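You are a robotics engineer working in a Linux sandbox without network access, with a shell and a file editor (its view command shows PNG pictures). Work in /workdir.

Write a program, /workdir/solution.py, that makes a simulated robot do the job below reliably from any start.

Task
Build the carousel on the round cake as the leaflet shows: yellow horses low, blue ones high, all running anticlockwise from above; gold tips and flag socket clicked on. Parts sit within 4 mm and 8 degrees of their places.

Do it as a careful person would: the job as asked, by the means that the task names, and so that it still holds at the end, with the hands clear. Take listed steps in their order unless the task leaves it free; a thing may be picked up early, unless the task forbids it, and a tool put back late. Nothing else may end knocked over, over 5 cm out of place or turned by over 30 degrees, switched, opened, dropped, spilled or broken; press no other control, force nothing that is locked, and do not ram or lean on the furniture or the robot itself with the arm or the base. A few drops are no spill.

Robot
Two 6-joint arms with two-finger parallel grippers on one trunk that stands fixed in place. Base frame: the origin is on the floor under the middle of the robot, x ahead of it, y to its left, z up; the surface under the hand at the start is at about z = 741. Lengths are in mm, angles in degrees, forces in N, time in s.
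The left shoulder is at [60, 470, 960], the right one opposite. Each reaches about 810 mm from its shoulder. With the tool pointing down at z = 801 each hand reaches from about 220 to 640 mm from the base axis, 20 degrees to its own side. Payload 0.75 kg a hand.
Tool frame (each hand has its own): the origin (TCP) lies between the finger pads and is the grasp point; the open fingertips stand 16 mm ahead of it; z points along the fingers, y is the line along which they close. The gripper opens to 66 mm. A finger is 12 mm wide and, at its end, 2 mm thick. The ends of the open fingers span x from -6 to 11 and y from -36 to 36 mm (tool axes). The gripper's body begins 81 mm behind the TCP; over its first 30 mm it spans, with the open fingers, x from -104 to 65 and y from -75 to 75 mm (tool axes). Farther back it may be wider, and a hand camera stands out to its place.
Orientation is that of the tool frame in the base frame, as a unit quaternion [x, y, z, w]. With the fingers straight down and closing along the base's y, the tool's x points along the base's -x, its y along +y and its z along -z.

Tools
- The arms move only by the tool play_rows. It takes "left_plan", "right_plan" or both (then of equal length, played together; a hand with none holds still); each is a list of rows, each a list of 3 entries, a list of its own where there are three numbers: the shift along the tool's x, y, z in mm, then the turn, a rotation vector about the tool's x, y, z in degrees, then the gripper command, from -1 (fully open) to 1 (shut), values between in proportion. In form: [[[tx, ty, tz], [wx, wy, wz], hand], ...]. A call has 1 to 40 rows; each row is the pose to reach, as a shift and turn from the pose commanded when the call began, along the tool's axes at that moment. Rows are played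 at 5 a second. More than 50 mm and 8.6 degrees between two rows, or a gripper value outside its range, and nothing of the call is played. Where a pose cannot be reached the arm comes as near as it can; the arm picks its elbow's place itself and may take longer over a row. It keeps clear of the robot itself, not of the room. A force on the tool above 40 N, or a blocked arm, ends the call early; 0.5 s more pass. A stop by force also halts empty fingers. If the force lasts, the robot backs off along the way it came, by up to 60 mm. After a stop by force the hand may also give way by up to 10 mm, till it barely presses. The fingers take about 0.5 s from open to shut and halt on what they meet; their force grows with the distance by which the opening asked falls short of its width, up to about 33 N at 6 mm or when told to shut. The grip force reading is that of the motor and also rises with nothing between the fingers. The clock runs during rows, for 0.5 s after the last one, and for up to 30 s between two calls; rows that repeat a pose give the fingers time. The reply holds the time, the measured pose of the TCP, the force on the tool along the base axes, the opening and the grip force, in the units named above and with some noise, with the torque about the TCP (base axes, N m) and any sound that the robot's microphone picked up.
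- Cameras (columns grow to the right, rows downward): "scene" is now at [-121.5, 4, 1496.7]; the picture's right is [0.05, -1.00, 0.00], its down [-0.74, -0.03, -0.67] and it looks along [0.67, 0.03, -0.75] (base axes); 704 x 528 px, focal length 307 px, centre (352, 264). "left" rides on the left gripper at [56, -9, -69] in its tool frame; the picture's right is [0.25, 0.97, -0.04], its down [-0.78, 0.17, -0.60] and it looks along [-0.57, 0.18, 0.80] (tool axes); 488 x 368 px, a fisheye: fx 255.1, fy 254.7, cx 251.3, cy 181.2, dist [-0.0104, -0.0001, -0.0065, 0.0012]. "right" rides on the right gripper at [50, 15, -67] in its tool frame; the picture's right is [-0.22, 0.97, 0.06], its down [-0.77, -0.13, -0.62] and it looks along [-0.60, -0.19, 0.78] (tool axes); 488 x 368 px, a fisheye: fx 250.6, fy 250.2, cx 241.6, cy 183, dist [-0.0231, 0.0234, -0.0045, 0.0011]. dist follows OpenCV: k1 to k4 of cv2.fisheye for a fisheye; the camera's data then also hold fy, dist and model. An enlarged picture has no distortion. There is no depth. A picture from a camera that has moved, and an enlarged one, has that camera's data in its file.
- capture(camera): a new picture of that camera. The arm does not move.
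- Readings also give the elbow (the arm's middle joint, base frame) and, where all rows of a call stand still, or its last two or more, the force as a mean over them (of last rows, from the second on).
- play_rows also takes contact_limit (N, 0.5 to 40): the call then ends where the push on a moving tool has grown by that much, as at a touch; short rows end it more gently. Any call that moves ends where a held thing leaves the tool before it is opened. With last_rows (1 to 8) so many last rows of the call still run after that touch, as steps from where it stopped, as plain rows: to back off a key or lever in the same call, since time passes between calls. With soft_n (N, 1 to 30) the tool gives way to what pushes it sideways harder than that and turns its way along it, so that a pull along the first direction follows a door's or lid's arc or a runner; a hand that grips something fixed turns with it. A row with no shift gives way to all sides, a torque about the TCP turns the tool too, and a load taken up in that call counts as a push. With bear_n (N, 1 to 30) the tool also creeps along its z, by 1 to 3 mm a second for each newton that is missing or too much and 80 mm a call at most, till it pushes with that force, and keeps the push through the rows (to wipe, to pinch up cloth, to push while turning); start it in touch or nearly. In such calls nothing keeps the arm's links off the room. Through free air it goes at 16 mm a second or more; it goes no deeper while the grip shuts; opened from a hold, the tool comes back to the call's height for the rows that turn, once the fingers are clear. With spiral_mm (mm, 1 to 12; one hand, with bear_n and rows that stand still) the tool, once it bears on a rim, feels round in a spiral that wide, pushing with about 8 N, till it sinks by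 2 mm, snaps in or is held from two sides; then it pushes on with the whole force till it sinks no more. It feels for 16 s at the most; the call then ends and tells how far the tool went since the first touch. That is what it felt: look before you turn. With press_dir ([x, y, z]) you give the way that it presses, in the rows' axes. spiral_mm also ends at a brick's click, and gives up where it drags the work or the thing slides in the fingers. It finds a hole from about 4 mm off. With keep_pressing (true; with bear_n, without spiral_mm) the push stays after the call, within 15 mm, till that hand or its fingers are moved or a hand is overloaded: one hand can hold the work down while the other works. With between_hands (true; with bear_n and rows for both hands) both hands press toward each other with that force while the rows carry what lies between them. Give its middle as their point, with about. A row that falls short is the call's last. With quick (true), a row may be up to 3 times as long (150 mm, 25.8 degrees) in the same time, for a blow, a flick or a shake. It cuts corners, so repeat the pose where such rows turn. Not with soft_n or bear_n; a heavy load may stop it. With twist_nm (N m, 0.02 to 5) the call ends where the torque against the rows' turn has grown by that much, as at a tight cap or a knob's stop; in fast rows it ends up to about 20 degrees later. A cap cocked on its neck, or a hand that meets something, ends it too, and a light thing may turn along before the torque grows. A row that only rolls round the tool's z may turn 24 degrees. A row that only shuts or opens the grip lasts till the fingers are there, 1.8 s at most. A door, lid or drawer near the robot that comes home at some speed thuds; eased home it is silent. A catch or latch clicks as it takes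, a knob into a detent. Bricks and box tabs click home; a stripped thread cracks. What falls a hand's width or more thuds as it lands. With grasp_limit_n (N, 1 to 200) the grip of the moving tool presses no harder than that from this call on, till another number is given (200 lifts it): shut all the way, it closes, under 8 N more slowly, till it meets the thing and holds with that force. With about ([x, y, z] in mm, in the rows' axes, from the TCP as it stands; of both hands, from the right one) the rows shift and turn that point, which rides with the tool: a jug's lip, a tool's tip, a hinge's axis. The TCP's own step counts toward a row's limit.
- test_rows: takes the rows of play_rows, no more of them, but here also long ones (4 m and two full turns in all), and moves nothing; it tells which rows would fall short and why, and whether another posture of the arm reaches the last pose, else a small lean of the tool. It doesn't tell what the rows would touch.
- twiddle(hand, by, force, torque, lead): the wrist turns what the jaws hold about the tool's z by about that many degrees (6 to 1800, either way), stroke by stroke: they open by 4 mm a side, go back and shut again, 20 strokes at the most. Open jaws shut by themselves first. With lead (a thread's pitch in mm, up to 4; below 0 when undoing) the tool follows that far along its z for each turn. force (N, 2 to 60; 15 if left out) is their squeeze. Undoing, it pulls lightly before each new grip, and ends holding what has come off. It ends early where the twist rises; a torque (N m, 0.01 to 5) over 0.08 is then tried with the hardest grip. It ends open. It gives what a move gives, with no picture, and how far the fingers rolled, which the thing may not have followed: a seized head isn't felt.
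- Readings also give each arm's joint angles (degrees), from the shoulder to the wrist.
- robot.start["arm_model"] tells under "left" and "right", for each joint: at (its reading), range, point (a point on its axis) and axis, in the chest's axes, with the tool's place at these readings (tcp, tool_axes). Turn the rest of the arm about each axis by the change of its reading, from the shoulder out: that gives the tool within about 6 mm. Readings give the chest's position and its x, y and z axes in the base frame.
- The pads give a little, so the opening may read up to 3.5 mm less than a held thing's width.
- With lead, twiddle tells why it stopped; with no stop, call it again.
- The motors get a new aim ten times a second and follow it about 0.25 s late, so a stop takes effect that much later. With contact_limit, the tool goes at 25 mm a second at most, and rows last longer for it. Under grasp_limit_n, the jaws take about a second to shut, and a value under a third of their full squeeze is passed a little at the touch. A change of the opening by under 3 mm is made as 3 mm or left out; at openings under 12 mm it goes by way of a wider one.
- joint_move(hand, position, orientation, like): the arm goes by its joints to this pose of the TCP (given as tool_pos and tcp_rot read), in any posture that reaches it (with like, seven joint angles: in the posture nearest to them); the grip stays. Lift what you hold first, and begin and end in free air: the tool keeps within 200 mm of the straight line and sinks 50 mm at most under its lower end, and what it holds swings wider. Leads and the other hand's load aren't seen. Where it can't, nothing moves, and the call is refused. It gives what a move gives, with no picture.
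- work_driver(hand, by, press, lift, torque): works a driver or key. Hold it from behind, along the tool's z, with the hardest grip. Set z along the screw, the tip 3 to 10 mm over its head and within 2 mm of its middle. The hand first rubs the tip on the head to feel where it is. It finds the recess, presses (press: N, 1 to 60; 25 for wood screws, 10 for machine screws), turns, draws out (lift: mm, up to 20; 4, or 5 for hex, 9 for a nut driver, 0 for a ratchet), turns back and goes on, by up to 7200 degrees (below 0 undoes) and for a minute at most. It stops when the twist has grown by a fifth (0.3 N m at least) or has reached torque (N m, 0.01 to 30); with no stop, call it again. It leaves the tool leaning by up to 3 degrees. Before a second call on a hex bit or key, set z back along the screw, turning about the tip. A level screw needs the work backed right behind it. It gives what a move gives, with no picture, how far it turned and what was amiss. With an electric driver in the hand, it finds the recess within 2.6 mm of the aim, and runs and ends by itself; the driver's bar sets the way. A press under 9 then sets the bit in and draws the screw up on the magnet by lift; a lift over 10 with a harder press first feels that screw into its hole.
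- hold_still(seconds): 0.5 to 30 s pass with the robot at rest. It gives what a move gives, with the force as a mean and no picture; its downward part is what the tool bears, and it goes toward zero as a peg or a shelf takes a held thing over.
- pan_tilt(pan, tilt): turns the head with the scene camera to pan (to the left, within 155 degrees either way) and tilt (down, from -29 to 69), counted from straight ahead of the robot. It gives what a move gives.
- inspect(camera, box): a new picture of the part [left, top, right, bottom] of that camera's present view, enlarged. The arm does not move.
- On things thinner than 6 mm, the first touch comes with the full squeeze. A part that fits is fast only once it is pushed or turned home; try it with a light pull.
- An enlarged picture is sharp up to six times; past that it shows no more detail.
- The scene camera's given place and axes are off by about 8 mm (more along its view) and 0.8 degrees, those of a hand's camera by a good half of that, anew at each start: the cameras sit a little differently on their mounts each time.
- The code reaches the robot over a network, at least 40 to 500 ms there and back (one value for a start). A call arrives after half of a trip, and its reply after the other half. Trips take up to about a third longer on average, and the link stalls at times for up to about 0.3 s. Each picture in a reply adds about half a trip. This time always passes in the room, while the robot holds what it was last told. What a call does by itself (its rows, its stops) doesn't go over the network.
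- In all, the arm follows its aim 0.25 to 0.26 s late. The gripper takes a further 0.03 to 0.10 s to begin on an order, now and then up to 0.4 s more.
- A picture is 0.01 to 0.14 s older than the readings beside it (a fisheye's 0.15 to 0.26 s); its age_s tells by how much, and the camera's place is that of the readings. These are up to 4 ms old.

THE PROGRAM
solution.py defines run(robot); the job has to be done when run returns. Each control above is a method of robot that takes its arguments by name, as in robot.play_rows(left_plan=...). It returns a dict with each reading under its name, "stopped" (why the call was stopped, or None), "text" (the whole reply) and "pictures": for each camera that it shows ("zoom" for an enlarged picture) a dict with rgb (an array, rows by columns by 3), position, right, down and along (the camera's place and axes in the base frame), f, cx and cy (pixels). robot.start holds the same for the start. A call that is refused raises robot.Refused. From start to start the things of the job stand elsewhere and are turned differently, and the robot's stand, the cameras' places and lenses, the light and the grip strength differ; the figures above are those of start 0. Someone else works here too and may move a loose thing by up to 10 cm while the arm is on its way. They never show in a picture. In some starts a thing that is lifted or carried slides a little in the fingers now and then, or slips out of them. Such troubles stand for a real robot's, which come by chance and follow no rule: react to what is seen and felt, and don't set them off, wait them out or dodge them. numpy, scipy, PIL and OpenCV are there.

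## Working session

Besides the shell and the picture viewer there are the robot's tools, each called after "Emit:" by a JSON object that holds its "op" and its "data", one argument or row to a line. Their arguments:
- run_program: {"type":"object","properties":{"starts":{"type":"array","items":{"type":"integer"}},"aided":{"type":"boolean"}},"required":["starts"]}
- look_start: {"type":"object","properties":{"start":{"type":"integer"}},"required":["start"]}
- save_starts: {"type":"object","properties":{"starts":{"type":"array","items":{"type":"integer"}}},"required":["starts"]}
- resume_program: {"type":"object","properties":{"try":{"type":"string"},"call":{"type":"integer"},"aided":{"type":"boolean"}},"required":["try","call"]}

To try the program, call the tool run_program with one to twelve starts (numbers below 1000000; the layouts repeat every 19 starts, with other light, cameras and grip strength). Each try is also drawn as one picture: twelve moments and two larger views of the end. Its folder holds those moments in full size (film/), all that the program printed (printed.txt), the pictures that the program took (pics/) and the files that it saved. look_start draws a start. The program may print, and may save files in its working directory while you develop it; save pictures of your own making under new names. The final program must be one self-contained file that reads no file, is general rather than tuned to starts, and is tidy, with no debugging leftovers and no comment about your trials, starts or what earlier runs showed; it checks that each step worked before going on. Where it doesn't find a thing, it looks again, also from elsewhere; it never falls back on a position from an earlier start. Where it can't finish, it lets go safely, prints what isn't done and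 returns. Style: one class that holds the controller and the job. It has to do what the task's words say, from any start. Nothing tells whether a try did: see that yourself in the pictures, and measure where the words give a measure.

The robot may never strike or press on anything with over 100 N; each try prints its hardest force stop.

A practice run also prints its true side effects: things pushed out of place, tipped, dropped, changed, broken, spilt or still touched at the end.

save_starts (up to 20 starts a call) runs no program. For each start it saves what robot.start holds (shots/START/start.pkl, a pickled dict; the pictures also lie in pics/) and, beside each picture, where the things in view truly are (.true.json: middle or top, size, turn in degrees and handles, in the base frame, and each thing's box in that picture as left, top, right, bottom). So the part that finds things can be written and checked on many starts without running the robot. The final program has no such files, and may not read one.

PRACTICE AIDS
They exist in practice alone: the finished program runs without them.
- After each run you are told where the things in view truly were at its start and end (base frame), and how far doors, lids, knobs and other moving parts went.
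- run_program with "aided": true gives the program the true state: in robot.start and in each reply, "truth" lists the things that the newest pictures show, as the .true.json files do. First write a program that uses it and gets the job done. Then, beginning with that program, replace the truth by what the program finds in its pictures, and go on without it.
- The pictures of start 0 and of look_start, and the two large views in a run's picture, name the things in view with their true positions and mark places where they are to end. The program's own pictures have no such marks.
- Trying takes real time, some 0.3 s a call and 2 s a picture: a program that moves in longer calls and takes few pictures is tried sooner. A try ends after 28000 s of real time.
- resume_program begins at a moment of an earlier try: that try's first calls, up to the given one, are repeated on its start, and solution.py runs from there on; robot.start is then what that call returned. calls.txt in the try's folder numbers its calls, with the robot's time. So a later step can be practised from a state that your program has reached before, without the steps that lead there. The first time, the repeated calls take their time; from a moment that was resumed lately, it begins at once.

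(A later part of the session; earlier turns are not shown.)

```bash
cd /workdir && ls -la . src dev && wc -l src/*.py && cat src/a_geom.py src/b_pics.py
```

```text
.:
total 92
drwxr-xr-x 10 agent agent  4096 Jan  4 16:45 .
drwxr-xr-x 22 root  root   4096 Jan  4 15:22 ..
drwxr-xr-x  2 agent agent  4096 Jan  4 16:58 __pycache__
drwxr-xr-x  2 agent agent  4096 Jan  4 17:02 dev
drwxr-xr-x  2 agent agent  4096 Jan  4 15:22 pics
drwxr-xr-x 33 agent agent  4096 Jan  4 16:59 runs
drwxr-xr-x 21 agent agent  4096 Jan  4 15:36 shots
-rw-r--r--  1 agent agent 45860 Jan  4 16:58 solution.py
drwxr-xr-x  2 agent agent  4096 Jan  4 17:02 src
drwxr-xr-x  3 agent agent  4096 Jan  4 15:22 start0
drwxr-xr-x  2 agent agent  4096 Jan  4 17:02 tmp

dev:
total 148
drwxr-xr-x  2 agent agent 4096 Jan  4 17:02 .
drwxr-xr-x 10 agent agent 4096 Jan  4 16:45 ..
-rw-r--r--  1 agent agent  425 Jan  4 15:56 a1.py
-rw-r--r--  1 agent agent  322 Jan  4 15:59 a2.py
-rw-r--r--  1 agent agent 3416 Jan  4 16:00 c1.py
-rw-r--r--  1 agent agent 1253 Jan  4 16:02 c2.py
-rw-r--r--  1 agent agent 2254 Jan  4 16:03 c3.py
-rw-r--r--  1 agent agent  871 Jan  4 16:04 c4.py
-rw-r--r--  1 agent agent 1298 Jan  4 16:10 c5.py
-rw-r--r--  1 agent agent 1003 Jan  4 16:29 c6.py
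-rw-r--r--  1 agent agent  402 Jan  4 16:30 c7.py
-rw-r--r--  1 agent agent 1016 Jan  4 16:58 dbg.py
-rw-r--r--  1 agent agent 1196 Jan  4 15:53 e1.py
-rw-r--r--  1 agent agent 2774 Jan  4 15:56 e2.py
-rw-r--r--  1 agent agent 2998 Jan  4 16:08 e3.py
-rw-r--r--  1 agent agent  990 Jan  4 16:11 e4.py
-rw-r--r--  1 agent agent 2804 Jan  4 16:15 e5.py
-rw-r--r--  1 agent agent 2623 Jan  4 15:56 kin0.py
-rwxr-xr-x  1 agent agent  111 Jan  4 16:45 mk.sh
-rw-r--r--  1 agent agent  521 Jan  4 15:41 mont.py
-rw-r--r--  1 agent agent  234 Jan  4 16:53 p1.py
-rw-r--r--  1 agent agent 1270 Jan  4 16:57 s1.py
-rw-r--r--  1 agent agent  867 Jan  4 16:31 t1.py
-rw-r--r--  1 agent agent  703 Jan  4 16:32 t2.py
-rw-r--r--  1 agent agent 2585 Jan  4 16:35 t3.py
-rw-r--r--  1 agent agent 1182 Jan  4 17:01 t4.py
-rw-r--r--  1 agent agent  850 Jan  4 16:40 t5.py
-rw-r--r--  1 agent agent  435 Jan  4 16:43 t6.py
-rw-r--r--  1 agent agent 1859 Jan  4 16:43 t7.py
-rw-r--r--  1 agent agent 1687 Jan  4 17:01 t8.py
-rw-r--r--  1 agent agent 1384 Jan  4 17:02 t9.py
-rw-r--r--  1 agent agent  660 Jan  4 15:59 u.py
-rw-r--r--  1 agent agent  270 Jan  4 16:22 v1.py
-rw-r--r--  1 agent agent 3018 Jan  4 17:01 w.py
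-rw-r--r--  1 agent agent  927 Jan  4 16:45 x1.py
-rw-r--r--  1 agent agent 1027 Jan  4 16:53 x2.py
-rw-r--r--  1 agent agent 1641 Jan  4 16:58 x3.py

src:
total 76
drwxr-xr-x  2 agent agent  4096 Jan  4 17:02 .
drwxr-xr-x 10 agent agent  4096 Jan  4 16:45 ..
-rw-r--r--  1 agent agent  5744 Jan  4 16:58 a_geom.py
-rw-r--r--  1 agent agent  6343 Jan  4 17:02 b_pics.py
-rw-r--r--  1 agent agent  4437 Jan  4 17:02 c_shapes.py
-rw-r--r--  1 agent agent 11325 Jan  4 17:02 d_fit.py
-rw-r--r--  1 agent agent  2497 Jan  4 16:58 e_room.py
-rw-r--r--  1 agent agent 11799 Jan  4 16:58 m_ctl.py
-rw-r--r--  1 agent agent  3696 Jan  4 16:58 n_travel.py
-rw-r--r--  1 agent agent  7374 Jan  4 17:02 o_survey.py
-rw-r--r--  1 agent agent    45 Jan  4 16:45 z_run.py
  147 src/a_geom.py
  134 src/b_pics.py
   90 src/c_shapes.py
  204 src/d_fit.py
   55 src/e_room.py
  226 src/m_ctl.py
   75 src/n_travel.py
  122 src/o_survey.py
    3 src/z_run.py
 1056 total
"""Builds the carousel on the cake with two soft arms, guided by their cameras."""
from itertools import product
from types import SimpleNamespace as Record

import cv2
import numpy as np
from numpy.linalg import inv, norm
from scipy import ndimage
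from scipy.optimize import least_squares
from scipy.spatial import ConvexHull
from scipy.spatial.distance import cdist
from scipy.spatial.transform import Rotation

# ---------------------------------------------------------------- poses (4 x 4; mm, degrees)

UP = np.array([0.0, 0.0, 1.0])


def pose(axes=np.eye(3), place=(0, 0, 0)):
    T = np.eye(4)
    T[:3, :3], T[:3, 3] = axes, place
    return T


def shift(x=0.0, y=0.0, z=0.0):
    return pose(place=(x, y, z))


def turn(axis, angle):
    i, j = {"x": (1, 2), "y": (2, 0), "z": (0, 1)}[axis]
    c, s = np.cos(np.radians(angle)), np.sin(np.radians(angle))
    T = np.eye(4)
    T[i, i], T[i, j], T[j, i], T[j, j] = c, -s, s, c
    return T


def apply(T, points):
    return np.asarray(points, float) @ T[:3, :3].T + T[:3, 3]


def nudged(T, step):
    """T shifted by step[:3] and turned about its own origin by step[3:], in the outer frame."""
    return pose(Rotation.from_rotvec(step[3:], degrees=True).as_matrix() @ T[:3, :3], T[:3, 3] + step[:3])


def difference(A, B):
    """The step that nudges B onto A."""
    return np.r_[A[:3, 3] - B[:3, 3], Rotation.from_matrix(A[:3, :3] @ B[:3, :3].T).as_rotvec(degrees=True)]


def unit(v):
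    return v / (norm(v, axis=-1, keepdims=True) + 1e-12)


def frame(z, x):
    """The rotation whose z axis is z and whose x axis is nearest to x."""
    z = unit(np.asarray(z, float))
    y = unit(np.cross(z, x))
    return pose(np.column_stack([np.cross(y, z), y, z]))


def bearing(v):
    return np.degrees(np.arctan2(v[1], v[0]))


def wrapped(angle, period=360):
    return (angle + period / 2) % period - period / 2


def circle(radius, z, angles):
    a = np.radians(angles)
    return np.stack(np.broadcast_arrays(radius * np.cos(a), radius * np.sin(a), z), -1)


# ---------------------------------------------------------------- the arms

HANDS = ("left", "right")
SHOULDER = {"left": np.array([60, 470, 960.0]), "right": np.array([60, -470, 960.0])}
JOINT_SIGN = {"left": np.array([-1, 1, 1, -1, 1, -1.0]), "right": np.ones(6)}
UPPER_ARM, FOREARM, WRIST_TO_TCP, ELBOW_BEND = 305.85, 300.0, 199.75, 11.227
JOINT_LOW = np.array([-120, -85, 24, -165, 10, -170])
JOINT_HIGH = np.array([120, 67, 165, 165, 121, 170])
FRICTION = np.array([0.27, 0.58, 0.62, 0.24, 0.17, 0.37])
PARKED = np.array([0, -35, 110, 0, 100, 0.0])


def links(hand, q):
    """The frames at the shoulder, the elbow, the wrist and the TCP."""
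    shoulder = shift(*SHOULDER[hand]) @ turn("z", q[0])
    elbow = shoulder @ turn("y", q[1] + ELBOW_BEND) @ shift(z=UPPER_ARM) @ turn("y", q[2] - ELBOW_BEND)
    wrist = elbow @ shift(z=FOREARM) @ turn("z", q[3])
    return shoulder, elbow, wrist, wrist @ turn("y", q[4]) @ shift(z=WRIST_TO_TCP) @ turn("z", q[5])


def tool_pose(hand, q):
    return links(hand, q)[3]


def jacobian(hand, q):
    """The tool's step for one degree of each joint."""
    shoulder, elbow, wrist, tool = links(hand, q)
    joints = [(shoulder, 2), (shoulder, 1), (elbow, 1), (wrist, 2), (wrist, 1), (tool, 2)]
    axes = np.array([T[:3, i] for T, i in joints])
    levers = np.array([tool[:3, 3] - T[:3, 3] for T, _ in joints])
    return np.c_[np.radians(np.cross(axes, levers)), axes].T


def joints_for(hand, T):
    """The joint angles for a tool pose; beyond its reach the arm is stretched out."""
    w = T[:3, 3] - T[:3, 2] * WRIST_TO_TCP - SHOULDER[hand]
    fold = np.arccos(np.clip((w @ w - UPPER_ARM ** 2 - FOREARM ** 2) / (2 * UPPER_ARM * FOREARM), -1, 1))
    lean = np.arctan2(np.hypot(w[0], w[1]), w[2]) - np.arctan2(FOREARM * np.sin(fold), UPPER_ARM + FOREARM * np.cos(fold))
    M = (turn("z", bearing(w)) @ turn("y", np.degrees(lean + fold))).T @ T
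    wrist = np.arctan2(M[1, 2], M[0, 2]), np.arccos(np.clip(M[2, 2], -1, 1)), np.arctan2(M[2, 1], -M[2, 0])
    return np.degrees([np.arctan2(w[1], w[0]), lean, fold, *wrist]) + [0, -ELBOW_BEND, ELBOW_BEND, 0, 0, 0]


def joint_room(q):
    """How many degrees the tightest joint is from the end of its working range."""
    return min((q - JOINT_LOW).min(), (JOINT_HIGH - q).min())


def sag(hand, q):
    """How far the arm's own weight turns each joint beyond its command."""
    shoulder, elbow, wrist, tool = links(hand, q)
    out = shoulder[:3, 0]
    upper, fore, tip = np.sin(np.radians(q[1] + ELBOW_BEND)), elbow[:3, 2] @ out, tool[:3, 2] @ out
    moment = np.cross(tool[:3, 2] - 0.2 * tool[:3, 0], -UP)
    return np.array([0, 0.85 * upper + 0.6 * fore + 0.25 * tip, 0.55 * fore + 0.33 * tip,
                     0.6 * moment @ wrist[:3, 2], 0.5 * moment @ wrist[:3, 1], 0])


# What parts the readings from the truth: joint offsets, joint gains, flex, lean of the base, set of the hand.
FLAW_SPREAD = np.r_[1, 0.7, 0.7, 2, 1.2, 2, [0.3] * 6, 0.1, 0.3, 0.3, [0.7] * 3, [0.3] * 3]


def true_pose(hand, q, flaws):
    bent = q + flaws[:6] + flaws[6:12] * np.radians(q - [0, 0, 90, 0, 70, 0]) + flaws[12] * sag(hand, q)
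    base = shift(*SHOULDER[hand]) @ turn("x", flaws[13]) @ turn("y", flaws[14]) @ shift(*-SHOULDER[hand])
    return base @ tool_pose(hand, bent) @ nudged(np.eye(4), flaws[15:])


JOINT_PLAY = np.array([0.1, 0.08, 0.08, 0.25, 0.08, 0.25])
# Views of the cake for the calibration: swing from the line of the shoulder, dip, distance, roll.
CALIBRATION_VIEWS = [(0, 45, 380, 0), (0, 35, 450, 0), (-25, 40, 420, -50), (-25, 48, 370, 40), (0, 50, 340, 110), (25, 45, 370, 60),
                     (25, 40, 400, -30), (0, 50, 340, -90), (-30, 45, 290, 0), (0, 42, 240, 0), (30, 45, 290, 0)]


# ---------------------------------------------------------------- pictures

def tones_of(rgb):
    """Log red/green, log blue/green and log brightness: the first two hardly change with the shade."""
    log = np.log(rgb)
    return np.stack([log[..., 0] - log[..., 1], log[..., 2] - log[..., 1], np.log(rgb.mean(-1))], -1)


def make_view(picture, T, balance=1.0):
    """A pinhole picture, white-balanced, with the pose T of its camera."""
    rgb = (cv2.GaussianBlur(np.asarray(picture["rgb"], np.float32), (0, 0), 0.7) + 4) * np.float32(balance)
    return Record(rgb=rgb, tones=tones_of(rgb), T=T, f=picture["f"], size=np.array(rgb.shape[1::-1]),
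                  centre=np.array([picture["cx"], picture["cy"]]) - 0.5)


def camera_pose(picture):
    axes = np.column_stack([picture["right"], picture["down"], picture["along"]])
    return pose(Rotation.from_matrix(axes).as_matrix(), picture["position"])


def project(view, points, T=None):
    X = apply(inv(view.T if T is None else T), points)
    return view.centre + view.f * X[..., :2] / np.maximum(X[..., 2:], 1)


def on_level(view, pixels, z):
    """The points at height z that lie behind these pixels."""
    xy = (np.asarray(pixels, float) - view.centre) / view.f
    rays = np.concatenate([xy, np.ones_like(xy[..., :1])], -1) @ view.T[:3, :3].T
    return view.T[:3, 3] + rays * (z - view.T[2, 3]) / np.minimum(rays[..., 2:], -1e-3)


def in_picture(view, pixels, border=0):
    return np.all((pixels > border) & (pixels < view.size - 1 - border), -1)


def sample(image, pixels):
    return cv2.remap(image, np.asarray(pixels, np.float32), None, cv2.INTER_LINEAR, borderMode=cv2.BORDER_REPLICATE)


def patch(reach, step):
    """A square grid of points in the x-y plane."""
    a = np.arange(-round(reach / step), round(reach / step) + 1) * step
    return np.dstack([*np.meshgrid(a, a), np.zeros((len(a), len(a)))])


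def band_mean(image, inner, outer, step):
    """For every grid point, the mean over the ring between two radii around it."""
    r = norm(patch(outer + step, step), axis=2)
    kernel = np.clip((outer - r) / step + 0.5, 0, 1) * np.clip((r - inner) / step + 0.5, 0, 1)
    return cv2.filter2D(image, -1, (kernel / kernel.sum()).astype(np.float32))


def crest(values, index):
    """Where the parabola through a peak and its two neighbours has its top, counted from the peak."""
    a, b, c = (np.take_along_axis(values, np.expand_dims(index + k, -1), -1)[..., 0] for k in (-1, 0, 1))
    return np.clip(0.5 * (c - a) / np.maximum(2 * b - a - c, 1e-9), -0.5, 0.5)


# ---------------------------------------------------------------- the cake (origin: middle of its top)

CAKE_HEIGHT, BOARD_HEIGHT, POLE_CIRCLE, CANOPY_DISC = 70.5, 24.7, 62.0, 6.0
RINGS = circle(POLE_CIRCLE, 0.0, np.arange(4) * 90)
DOTS = circle(97.8, np.tile([-21, -34.4], 16), np.arange(32) * 11.25)


def ring_response(tones, step):
    return band_mean(tones[..., 0], 4.4, 6.3, step) - band_mean(tones[..., 0], 6.9, 8.8, step)


def find_rings(view, cake, scale):
    """The pixels of the four ringed holes, in the order of RINGS, from a rough pose of the cake."""
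    grid = patch(170, 1)
    pixels = project(view, apply(cake, grid * scale))
    tones = sample(view.tones, pixels)
    dark = band_mean(tones[..., 2], 4.4, 8, 1) - band_mean(tones[..., 2], -1, 2.5, 1)
    around = band_mean(tones[..., 0], 8, 16, 1)
    mint = np.clip((np.median(around) - around) / (np.median(around) - np.percentile(around, 5)), 0, 1)
    rings = np.minimum(ring_response(tones, 1) + 0.03, 0.4 * dark) * mint * in_picture(view, pixels)
    rows, columns = np.nonzero((rings == ndimage.maximum_filter(rings, 15)) & (rings > 0.03))
    strongest = np.argsort(-rings[rows, columns])[:12]
    spots = grid[rows, columns][strongest] @ [1, 1j, 0]
    corners, worst_gap = None, 14
    for a, b in product(spots, spots):
        if 74 < abs(b - a) < 102:
            square = np.array([a, b, b + 1j * (b - a), a + 1j * (b - a)])
            gaps = abs(square[:, None] - spots)
            if gaps.min(1).max() < worst_gap:
                worst_gap = gaps.min(1).max()
                corners = np.roll(gaps.argmin(1), -np.argmax((square - square.mean()).real))
    return None if corners is None else pixels[rows, columns][strongest[corners]]


def find_marks(view, cake, scale):
    """The rings and pink dots that lie near where the cake's pose puts them: their model points and pixels."""
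    step = 0.4
    grid = patch(14, step)
    near = norm(grid, axis=2) < 4.5
    eye = apply(inv(cake), view.T[:3, 3]) / scale
    facing = np.sum(unit(eye - DOTS) * unit(DOTS * [1, 1, 0]), 1) > 0.3
    points, pixels = [], []
    for point in np.r_[RINGS, DOTS[facing]]:
        plane = np.eye(4) if point[2] == 0 else frame(eye - point, UP)
        T = cake @ shift(*point * scale) @ plane
        tones = sample(view.tones, project(view, apply(T, grid * scale)))
        response = ring_response(tones, step) if point[2] == 0 else (
            band_mean(tones[..., 0], -1, 2, step) - band_mean(tones[..., 0], 2.4, 4, step)) / 2
        row, column = np.unravel_index(np.argmax(response * near), near.shape)
        spot = grid[row, column] + step * np.array([crest(response[row], column), crest(response[:, column], row), 0])
        pixel = project(view, apply(T, spot * scale))
        if response[row, column] > 0.04 and norm(spot) < 4 and in_picture(view, pixel, 8):
            points.append(point)
            pixels.append(pixel)
    return np.reshape(points, (-1, 3)), np.reshape(pixels, (-1, 2))


def sight_cake(view, cake, scale):
    """The cake's marks in a picture whose camera pose is only roughly known, and the pose that they imply."""
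    points, pixels = RINGS, find_rings(view, cake, scale)
    if pixels is None:
        return None

    def misfit(step):
        return (project(view, apply(nudged(cake, step), points * scale)) - pixels).ravel()

    step = np.zeros(6)
    for again in (True, True, False):
        step = least_squares(lambda s: np.r_[misfit(s) * 3, s[3:5] / 4], step, loss="soft_l1").x
        if again:
            points, pixels = find_marks(view, nudged(cake, step), scale)
    good = norm(misfit(step).reshape(-1, 2), axis=1) < 0.7
    return Record(view=view, points=points[good], pixels=pixels[good], cake=nudged(cake, step)) if good.sum() >= 7 else None
```

```bash
cd /workdir && cat src/c_shapes.py src/d_fit.py src/e_room.py
```

```text
# ---------------------------------------------------------------- shapes: lists of coloured convex pieces

def solid(colour, points):
    hull = ConvexHull(points)
    return Record(colour=colour, points=hull.points[hull.vertices], planes=np.unique(hull.equations.round(4), axis=0))


def lathe(colour, *profile, sides=32):
    """A round piece from (radius, height) pairs."""
    return solid(colour, np.concatenate([circle(r, z, np.arange(sides) * 360 / sides) for r, z in profile]))


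def slab(colour, thickness, *corners):
    """A flat upright piece from (x, height) pairs."""
    return solid(colour, [(x, side * thickness / 2, z) for x, z in corners for side in (-1, 1)])


def block(colour, xs, ys, zs):
    return solid(colour, list(product(xs, ys, zs)))


def bore(radius, place):
    """The mouth of an upright hole: it is seen from above and hides nothing."""
    return Record(colour="dark", points=circle(radius, 0.0, np.arange(0, 360, 15)) + place, planes=None)


def resized(pieces, scale):
    return [Record(colour=p.colour, points=p.points * scale, planes=None if p.planes is None else p.planes * [1, 1, 1, scale])
            for p in pieces]


HORSE_OUTLINE = [[(-20, 10), (18, 10), (18, 26), (-20, 26)], [(8, 26), (19, 20), (24, 34), (18, 44)], [(18, 42), (31, 33), (28, 28), (20, 30)],
                 [(-20, 26), (-27, 24), (-31, 12), (-26, 12)], [(10, 10), (18, 12), (22, 1), (17, 0)], [(-10, 10), (-20, 12), (-26, 3), (-21, 1)]]


def horse_shape(colour):
    return [slab(colour, 11.5, *corners) for corners in HORSE_OUTLINE] + [lathe(colour, (6, 0), (6, 29)), bore(3.9, (0, 0, 29))]


SHAPES = {
    "column": [lathe("white", (6, 0), (8, 3), (8, 32)), lathe("striped", (13.3, 32), (13.3, 132)),
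               lathe("white", (4, 132), (4, 176), (2, 180))],
    "pole": [lathe("gold", (1.5, 0), (3, 3), (3, 140), (1.5, 143), sides=24)],
    "short spacer": [lathe("orange", (8, 0), (8, 13.3)), bore(3.8, (0, 0, 13.3))],
    "tall spacer": [lathe("purple", (8, 0), (8, 32.4)), bore(3.8, (0, 0, 32.4))],
    "yellow horse": horse_shape("yellow"),
    "blue horse": horse_shape("blue"),
    "canopy": [lathe("pink", (75, 0), (75, 6), sides=48), lathe("striped", (48, 6), (13, 26)), lathe("white", (13, 26), (13, 42)),
               bore(4.5, (0, 0, 42)), *[bore(4.2, ring + 6 * UP) for ring in RINGS]],
    "tip": [lathe("gold", (8, 0), (8, 11.5), (3, 17))],
    "socket": [lathe("gold", (13, 0), (13, 18)), lathe("gold", (9, 18), (9, 38)), bore(2.5, (0, 0, 38))],
    "flag": [lathe("white", (1, 0), (2, 2), (2, 34), sides=16), slab("red", 5, (-11, 34), (11, 34), (11, 53), (-11, 53))],
}

FINGER = np.array([*product((-2.5, 7.5), (0, 1.8), [16]), *product((-26.5, 26), [6.5], [-51]), *product((-22.5, 21), [31.5], [-51]),
                   *product((-20, 20), (8, 31.5), [-81])])
HAND_BLOCKS = [((-20, 20), (-74, 74), (-102, -81)), ((-38, 22), (-32, 32), (-140, -88)),
               ((-110, -38), (-22, 22), (-140, -99)), ((-25, 25), (-30, 30), (-225, -140))]


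def finger_shape(opening):
    return [solid("dark", (FINGER + [0, opening / 2, 0]) * [1, side, 1]) for side in (-1, 1)]


def palm_shape(mount):
    """The hand behind the fingers, with its camera."""
    box = apply(mount, list(product((-16, 16), (-14, 14), (-22, 2))))
    return [block("dark", *sides) for sides in HAND_BLOCKS] + [solid("dark", box)]


CAKE_SHAPE = [lathe("mint", (100, -CAKE_HEIGHT), (100, 5)), lathe("white", (116, -CAKE_HEIGHT), (116, 12 - CAKE_HEIGHT))]
STAND_SHAPE = [block("dark", (-100, 215), (-620, 620), (0, 838)),
               *[solid("dark", lathe("dark", (105, -900), (105, 60)).points + place) for place in SHOULDER.values()]]

BOARD_SHAPE = [block("wood", (-137.7, 137.7), (-114, 114), (-BOARD_HEIGHT, 0))]
BOARD_ROWS = (-85.5, -28.5, 28.5, 85.5)
# Of the left and the right board: the holes that parts stand in, and the pegs (x, y, height).
BOARD_HOLES = ([("pole", 109.4, y) for y in BOARD_ROWS], [("column", -52.3, 80.7), ("flag", -52.3, -80.7)])
BOARD_PEGS = ([(38, y, 9) for y in BOARD_ROWS] + list(product((-34, -104.5), (-57, 57), [16])), [])
BOARD_HOLE_DEPTH = 19.2

# How many there are of each part; the large ones come first, since they explain most of a picture.
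KIT = {"column": 1, "canopy": 1, "pole": 4, "flag": 1, "blue horse": 2, "yellow horse": 2, "socket": 1,
       "tall spacer": 2, "short spacer": 2, "tip": 4}


def is_round(kind):
    return "horse" not in kind and kind != "flag"


# ---------------------------------------------------------------- fitting shapes to the outlines in pictures

# Hue (the bearing of the first two tones), and the saturations at which a colour begins and is certain.
HUES = {"gold": (-73, 0.25, 1.0), "yellow": (-84, 0.2, 0.9), "orange": (-60, 0.35, 1.1), "wood": (-62, 0.08, 0.4),
        "red": (-12, 0.3, 0.9), "pink": (24, 0.08, 0.45), "purple": (57, 0.15, 0.55), "blue": (140, 0.1, 0.45)}


def share_of(colour, tones):
    """From 0 to 1: how surely these tones are of that colour."""
    hue, begins, certain = HUES[colour]
    c, s = np.cos(np.radians(hue)), np.sin(np.radians(hue))
    along, across = c * tones[..., 0] + s * tones[..., 1], c * tones[..., 1] - s * tones[..., 0]
    tint = along - 2.5 * np.maximum(abs(across) - 0.08 - 0.1 * along, 0)
    return np.clip((tint - begins) / (certain - begins), 0, 1)


def crossed(piece, eye, points, margin, beyond):
    """Which lines from the eye to the points (or on past them) run through the piece, grown by the margin."""
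    height = piece.planes[:, :3] @ eye + piece.planes[:, 3] - margin
    slope = (points - eye) @ piece.planes[:, :3].T + 1e-9
    t = -height / slope
    enters, leaves = np.where(slope < 0, t, 0).max(1), np.where(slope > 0, t, np.inf).min(1)
    return enters < np.minimum(leaves, np.inf if beyond else 1)


def hidden(eye, points, bodies, margin=1.2):
    covered = np.zeros(len(points), bool)
    for body in bodies:
        back = inv(body.T)
        for piece in body.pieces:
            if piece.planes is not None:
                covered |= crossed(piece, apply(back, eye), apply(back, points), margin, False)
    return covered


def outline(view, body, others):
    """The visible points of a body's outline (in its own frame), their outward normals and their colours."""
    eye = apply(inv(body.T), view.T[:3, 3])
    spacing = np.clip(0.6 * view.f / norm(eye), 2.5, 6)
    found = []
    for piece in body.pieces:
        corners = project(view, apply(body.T, piece.points))
        loop = cv2.convexHull(corners.astype(np.float32), returnPoints=False)[:, 0]
        sides = corners[np.roll(loop, -1)] - corners[loop]
        ends = np.r_[0, np.cumsum(norm(sides, axis=1) + 1e-6)]
        side, t = np.divmod(np.interp(np.arange(0, ends[-1], spacing), ends, np.arange(len(ends))), 1)
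        side = side.astype(int)
        points = piece.points[loop[side]] * (1 - t[:, None]) + piece.points[np.roll(loop, -1)[side]] * t[:, None]
        seen = in_picture(view, project(view, apply(body.T, points)), 4)
        is_bore = piece.planes is None
        if is_bore and unit(eye - points[0])[2] < 0.3:
            continue
        for other in body.pieces:
            if other is not piece and other.planes is not None:
                seen[seen] = ~crossed(other, eye, points[seen], -0.2 if is_bore else 0.3, not is_bore)
        found.append((points[seen], unit(sides[side[seen], ::-1] * [1, -1]), np.full(seen.sum(), piece.colour)))
    points, normals, colours = (np.concatenate(column) for column in zip(*found))
    seen = ~hidden(view.T[:3, 3], apply(body.T, points), [other for other in others if other is not body])
    return points[seen], normals[seen], colours[seen]


def edge_scores(view, pixels, normals, colours, reach):
    """Along each normal, from -reach to reach: how much each pixel looks like the edge, and the bare gradient."""
    lines = pixels[:, None] + np.arange(-reach - 4, reach + 5)[:, None] * normals[:, None]
    rgb = np.mean([sample(view.rgb, lines + k * normals[:, None, ::-1] * [1, -1]) for k in (-1.2, 0, 1.2)], 0)
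    gradient = norm(np.gradient(rgb, axis=1) / ndimage.maximum_filter1d(rgb, 9, axis=1), axis=2)[:, 4:-4]
    tones = tones_of(ndimage.uniform_filter1d(rgb, 3, axis=1))
    inside, outside = tones[:, 2:-6], tones[:, 6:-2]
    fits = np.zeros_like(gradient)
    for colour in set(colours):
        a, b = inside[colours == colour], outside[colours == colour]
        if colour == "dark":
            fit = (b[..., 2] - a[..., 2]) / 0.3
        elif colour in HUES:
            fit = (share_of(colour, a) - share_of(colour, b)) / 0.25
        else:
            fit = np.clip(2 - norm(a[..., :2], axis=2) / 0.25, 0, 1) * np.clip(0.8 + a[..., 2] - b[..., 2], 0, 1)
            if colour == "striped":
                fit = np.maximum(fit, (share_of("pink", a) - share_of("pink", b)) / 0.25)
        fits[colours == colour] = np.clip(fit, 0, 1)
    return fits * gradient ** 2 / (gradient ** 2 + 0.06 ** 2), gradient


def freedom(things, pivot, mm, degrees):
    """The things may be off, all together, by about so much along and about the pivot's axes."""
    return Record(things=things, pivot=pivot, spread=np.r_[np.broadcast_to(mm, 3), np.broadcast_to(degrees, 3)])


def sensitivity(trace, freedoms):
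    """How many pixels each outline point moves outward for one spread of each freedom."""
    view = trace.view
    world = apply(trace.body.T, trace.points)
    X = apply(inv(view.T), world)
    pull = np.c_[trace.normals, -np.sum(trace.normals * X[:, :2], 1) / X[:, 2]] * view.f / X[:, 2:] @ view.T[:3, :3].T
    columns = []
    for free in freedoms:
        sign = any(thing is trace.body for thing in free.things) - any(thing is view for thing in free.things)
        axes = free.pivot[:3, :3]
        columns.append(sign * free.spread * np.c_[pull @ axes, np.radians(np.cross(world - free.pivot[:3, 3], pull)) @ axes])
    return np.hstack(columns)


def best_displacement(scores, J):
    """Searches, coarse to fine, for the motion of the outline that lays it best on the scored edges."""
    rng = np.random.default_rng(0)
    U, size, _ = np.linalg.svd(J, full_matrices=False)
    modes = (U * size)[:, :6]
    reach, rows = scores.shape[1] // 2, np.arange(len(scores))
    best, root = np.zeros(6), 1.3 * np.eye(6)
    for count in (3000, 1500, 800, 500, 400, 400):
        blur = max(0.8, 0.22 * np.sqrt(np.mean(np.sum((modes @ root) ** 2, 1))))
        field = ndimage.gaussian_filter1d(ndimage.maximum_filter1d(scores, 2 * int(blur) + 1, axis=1), blur, axis=1)
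        field[:, [0, -1]] = 0
        tries = best + np.r_[np.zeros((1, 6)), rng.standard_normal((count, 6))] @ root.T
        columns = np.clip(np.rint(tries @ modes.T).astype(int) + reach, 0, 2 * reach)
        elite = tries[np.argsort(0.004 * np.sum(tries ** 2, 1) - field[rows, columns].mean(1))[:30]]
        best, root = elite[0], np.linalg.cholesky(1.3 * np.cov(elite.T) + 1e-6 * np.eye(6))
    return modes @ best


def trace_outline(view, body, others, freedoms, search):
    """Pairs a body's outline with the edges of a picture: near by, or after a search through its freedoms."""
    points, normals, colours = outline(view, body, others)
    trace = Record(view=view, body=body, points=points, normals=normals, count=len(points), quality=0.0)
    if len(points) < 12:
        return trace
    pixels = project(view, apply(body.T, points))
    pixels_per_mm = view.f / np.mean(apply(inv(view.T) @ body.T, points)[:, 2])
    trace.noise = np.hypot(0.35, 0.08 * pixels_per_mm)
    window = 1.2 + 1.5 * trace.noise
    J = sensitivity(trace, freedoms) if search else np.zeros((1, 1))
    reach = int(min(3 * norm(J, axis=1).max() + 2 * window + 2, 160))
    scores, gradient = edge_scores(view, pixels, normals, colours, reach)
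    few = slice(None, None, 1 + len(points) // 200)
    expected = np.zeros(len(points))
    if search:
        expected = J @ np.linalg.lstsq(J[few], best_displacement(scores[few], J[few]), rcond=1e-6)[0]
    scores = scores * (gradient == ndimage.maximum_filter1d(gradient, 3, axis=1))
    scores = scores * np.exp(-0.5 * ((np.arange(-reach, reach + 1) - expected[:, None]) / window) ** 2)
    edge = np.clip(np.argmax(scores * np.sqrt(gradient), 1), 1, 2 * reach - 1)
    trace.weights = np.clip(scores[np.arange(len(edge)), edge] / 0.25 - 0.4, 0, 1)
    trace.levels = np.sum(pixels * normals, 1) + edge - reach + crest(gradient, edge)
    trace.quality = trace.weights.mean()
    return trace


def misfit_of(trace):
    return np.sum(project(trace.view, apply(trace.body.T, trace.points)) * trace.normals, 1) - trace.levels


def fit_outlines(pairs, freedoms, others, enough=0.4):
    """Moves bodies and views within their freedoms until the outlines of the (view, body) pairs lie on edges.

    Gives the traces, each with its quality from 0 to 1, and the covariance of the freedoms in spreads."""
    origins = [(thing, thing.T) for free in freedoms for thing in free.things]
    x = np.zeros(6 * len(freedoms))
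    for search in (True, False, False):
        traces = [trace_outline(view, body, others, freedoms, search) for view, body in pairs]
        for tolerance in (100, 4, 2) if search else (2, 1.5):
            information, slope = np.eye(len(x)), x.copy()
            for trace in traces:
                if trace.quality > enough:
                    misfit, J = misfit_of(trace), sensitivity(trace, freedoms)
                    weights = trace.weights / (1 + (misfit / (tolerance * trace.noise)) ** 2)
                    weights = weights / trace.noise ** 2 / max(1, trace.count / 40)
                    # The whole outline may be seen a little too wide or too narrow.
                    weighted = J * weights[:, None] - np.outer(weights, weights @ J) / (weights.sum() + 2 / trace.noise ** 2)
                    information += weighted.T @ J
                    slope += weighted.T @ misfit
            x -= np.linalg.solve(information, slope)
            for thing, T in origins:
                thing.T = T
            for free, step in zip(freedoms, x.reshape(-1, 6)):
                for thing in free.things:
                    thing.T = free.pivot @ nudged(np.eye(4), step * free.spread) @ inv(free.pivot) @ thing.T
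    return traces, inv(information)


def silhouette(view, body, shade):
    """The body painted into an empty picture; shade(piece) gives each piece's value."""
    image = np.zeros(view.size[::-1], np.float32)
    for piece in body.pieces:
        corners = cv2.convexHull(np.float32(project(view, apply(body.T, piece.points))))
        cv2.fillConvexPoly(image, np.int32(np.clip(corners, -1e4, 1e4) * 8), float(shade(piece)), shift=3)
    return image


def best_overlay(view, share, body, colour, reach):
    """The shift in pixels at which the painted body is most like the map of a colour, and how like it is."""
    support = cv2.dilate(silhouette(view, body, lambda piece: 1), np.ones((9, 9), np.uint8))
    x, y, width, height = cv2.boundingRect(np.uint8(support))
    if min(width, height) < 10:
        return 0.0, np.zeros(2)
    painted = silhouette(view, body, lambda piece: {colour: 1, "striped": 0.4, "dark": 0.6}.get(piece.colour, 0))
    weights = support[y:y + height, x:x + width] / support.sum()
    painted = painted[y:y + height, x:x + width] - np.sum(painted * support) / support.sum()
    window = np.pad(share, reach)[y:y + height + 2 * reach, x:x + width + 2 * reach]
    both, mean, square = (cv2.matchTemplate(a, b, cv2.TM_CCORR)
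                          for a, b in ((window, weights * painted), (window, weights), (window ** 2, weights)))
    likeness = both / np.sqrt(np.sum(weights * painted ** 2) * (square - mean ** 2 + 0.02) + 1e-9)
    _, best, _, place = cv2.minMaxLoc(likeness)
    return best, np.array(place) - reach


# ---------------------------------------------------------------- free space, as a map of heights

CELL, MAP_CORNER, MAP_SIZE = 1.5, np.array([-60.0, -800.0]), np.array([680, 1070])
MARGINS = (0, 1.5, 3, 4.5, 6, 9, 13.5)


def skin(pieces, spacing):
    """Points spread over the surface of the pieces."""
    found = []
    for piece in pieces:
        if piece.planes is not None:
            for triangle in piece.points[ConvexHull(piece.points).simplices]:
                n = int(1.5 * norm(triangle - triangle[[1, 2, 0]], axis=1).max() / spacing) + 1
                found.append(np.array([(i, j, n - i - j) for i in range(n + 1) for j in range(n + 1 - i)]) / n @ triangle)
    points = np.concatenate([piece.points for piece in pieces] + found)
    return points[np.unique(np.floor(points / spacing), axis=0, return_index=True)[1]]


def cells_of(points):
    return np.clip(np.rint((points[..., :2] - MAP_CORNER) / CELL).astype(int), 0, MAP_SIZE - 1)


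def height_map(bodies, ground):
    """The ground's heights with the bodies standing on it."""
    heights = np.array(np.broadcast_to(ground, MAP_SIZE), np.float32, order="C")
    for body in bodies:
        for piece in body.pieces:
            if piece.planes is None:
                continue
            cells = cells_of(apply(body.T, piece.points))
            window = tuple(slice(low, high + 1) for low, high in zip(cells.min(0), cells.max(0)))
            x, y = (index * CELL + corner for index, corner in zip(np.ogrid[window], MAP_CORNER))
            bottom, top = -np.inf, np.inf
            for a, b, c, d in piece.planes @ inv(body.T):
                if c < 0:
                    bottom = np.maximum(bottom, (a * x + b * y + d) / (1e-6 - c))
                else:
                    top = np.minimum(top, -(a * x + b * y + d) / (1e-6 + c))
            heights[window] = np.maximum(heights[window], np.where(top >= bottom, top, 0))
    return heights


def with_margins(heights):
    """One map for each of the MARGINS, with everything grown by that much."""
    discs = [np.uint8(norm(patch(margin, CELL), axis=2) <= margin + 0.3) for margin in MARGINS]
    return np.dstack([cv2.dilate(heights, disc) + margin for disc, margin in zip(discs, MARGINS)])


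def clearance(maps, points):
    """The widest margin that all the points keep; below zero where they are inside something."""
    i, j = cells_of(points).T
    kept = np.sum(np.all(maps[i, j] < points[:, 2:], 0))
    return MARGINS[kept - 1] if kept else -1.0
```

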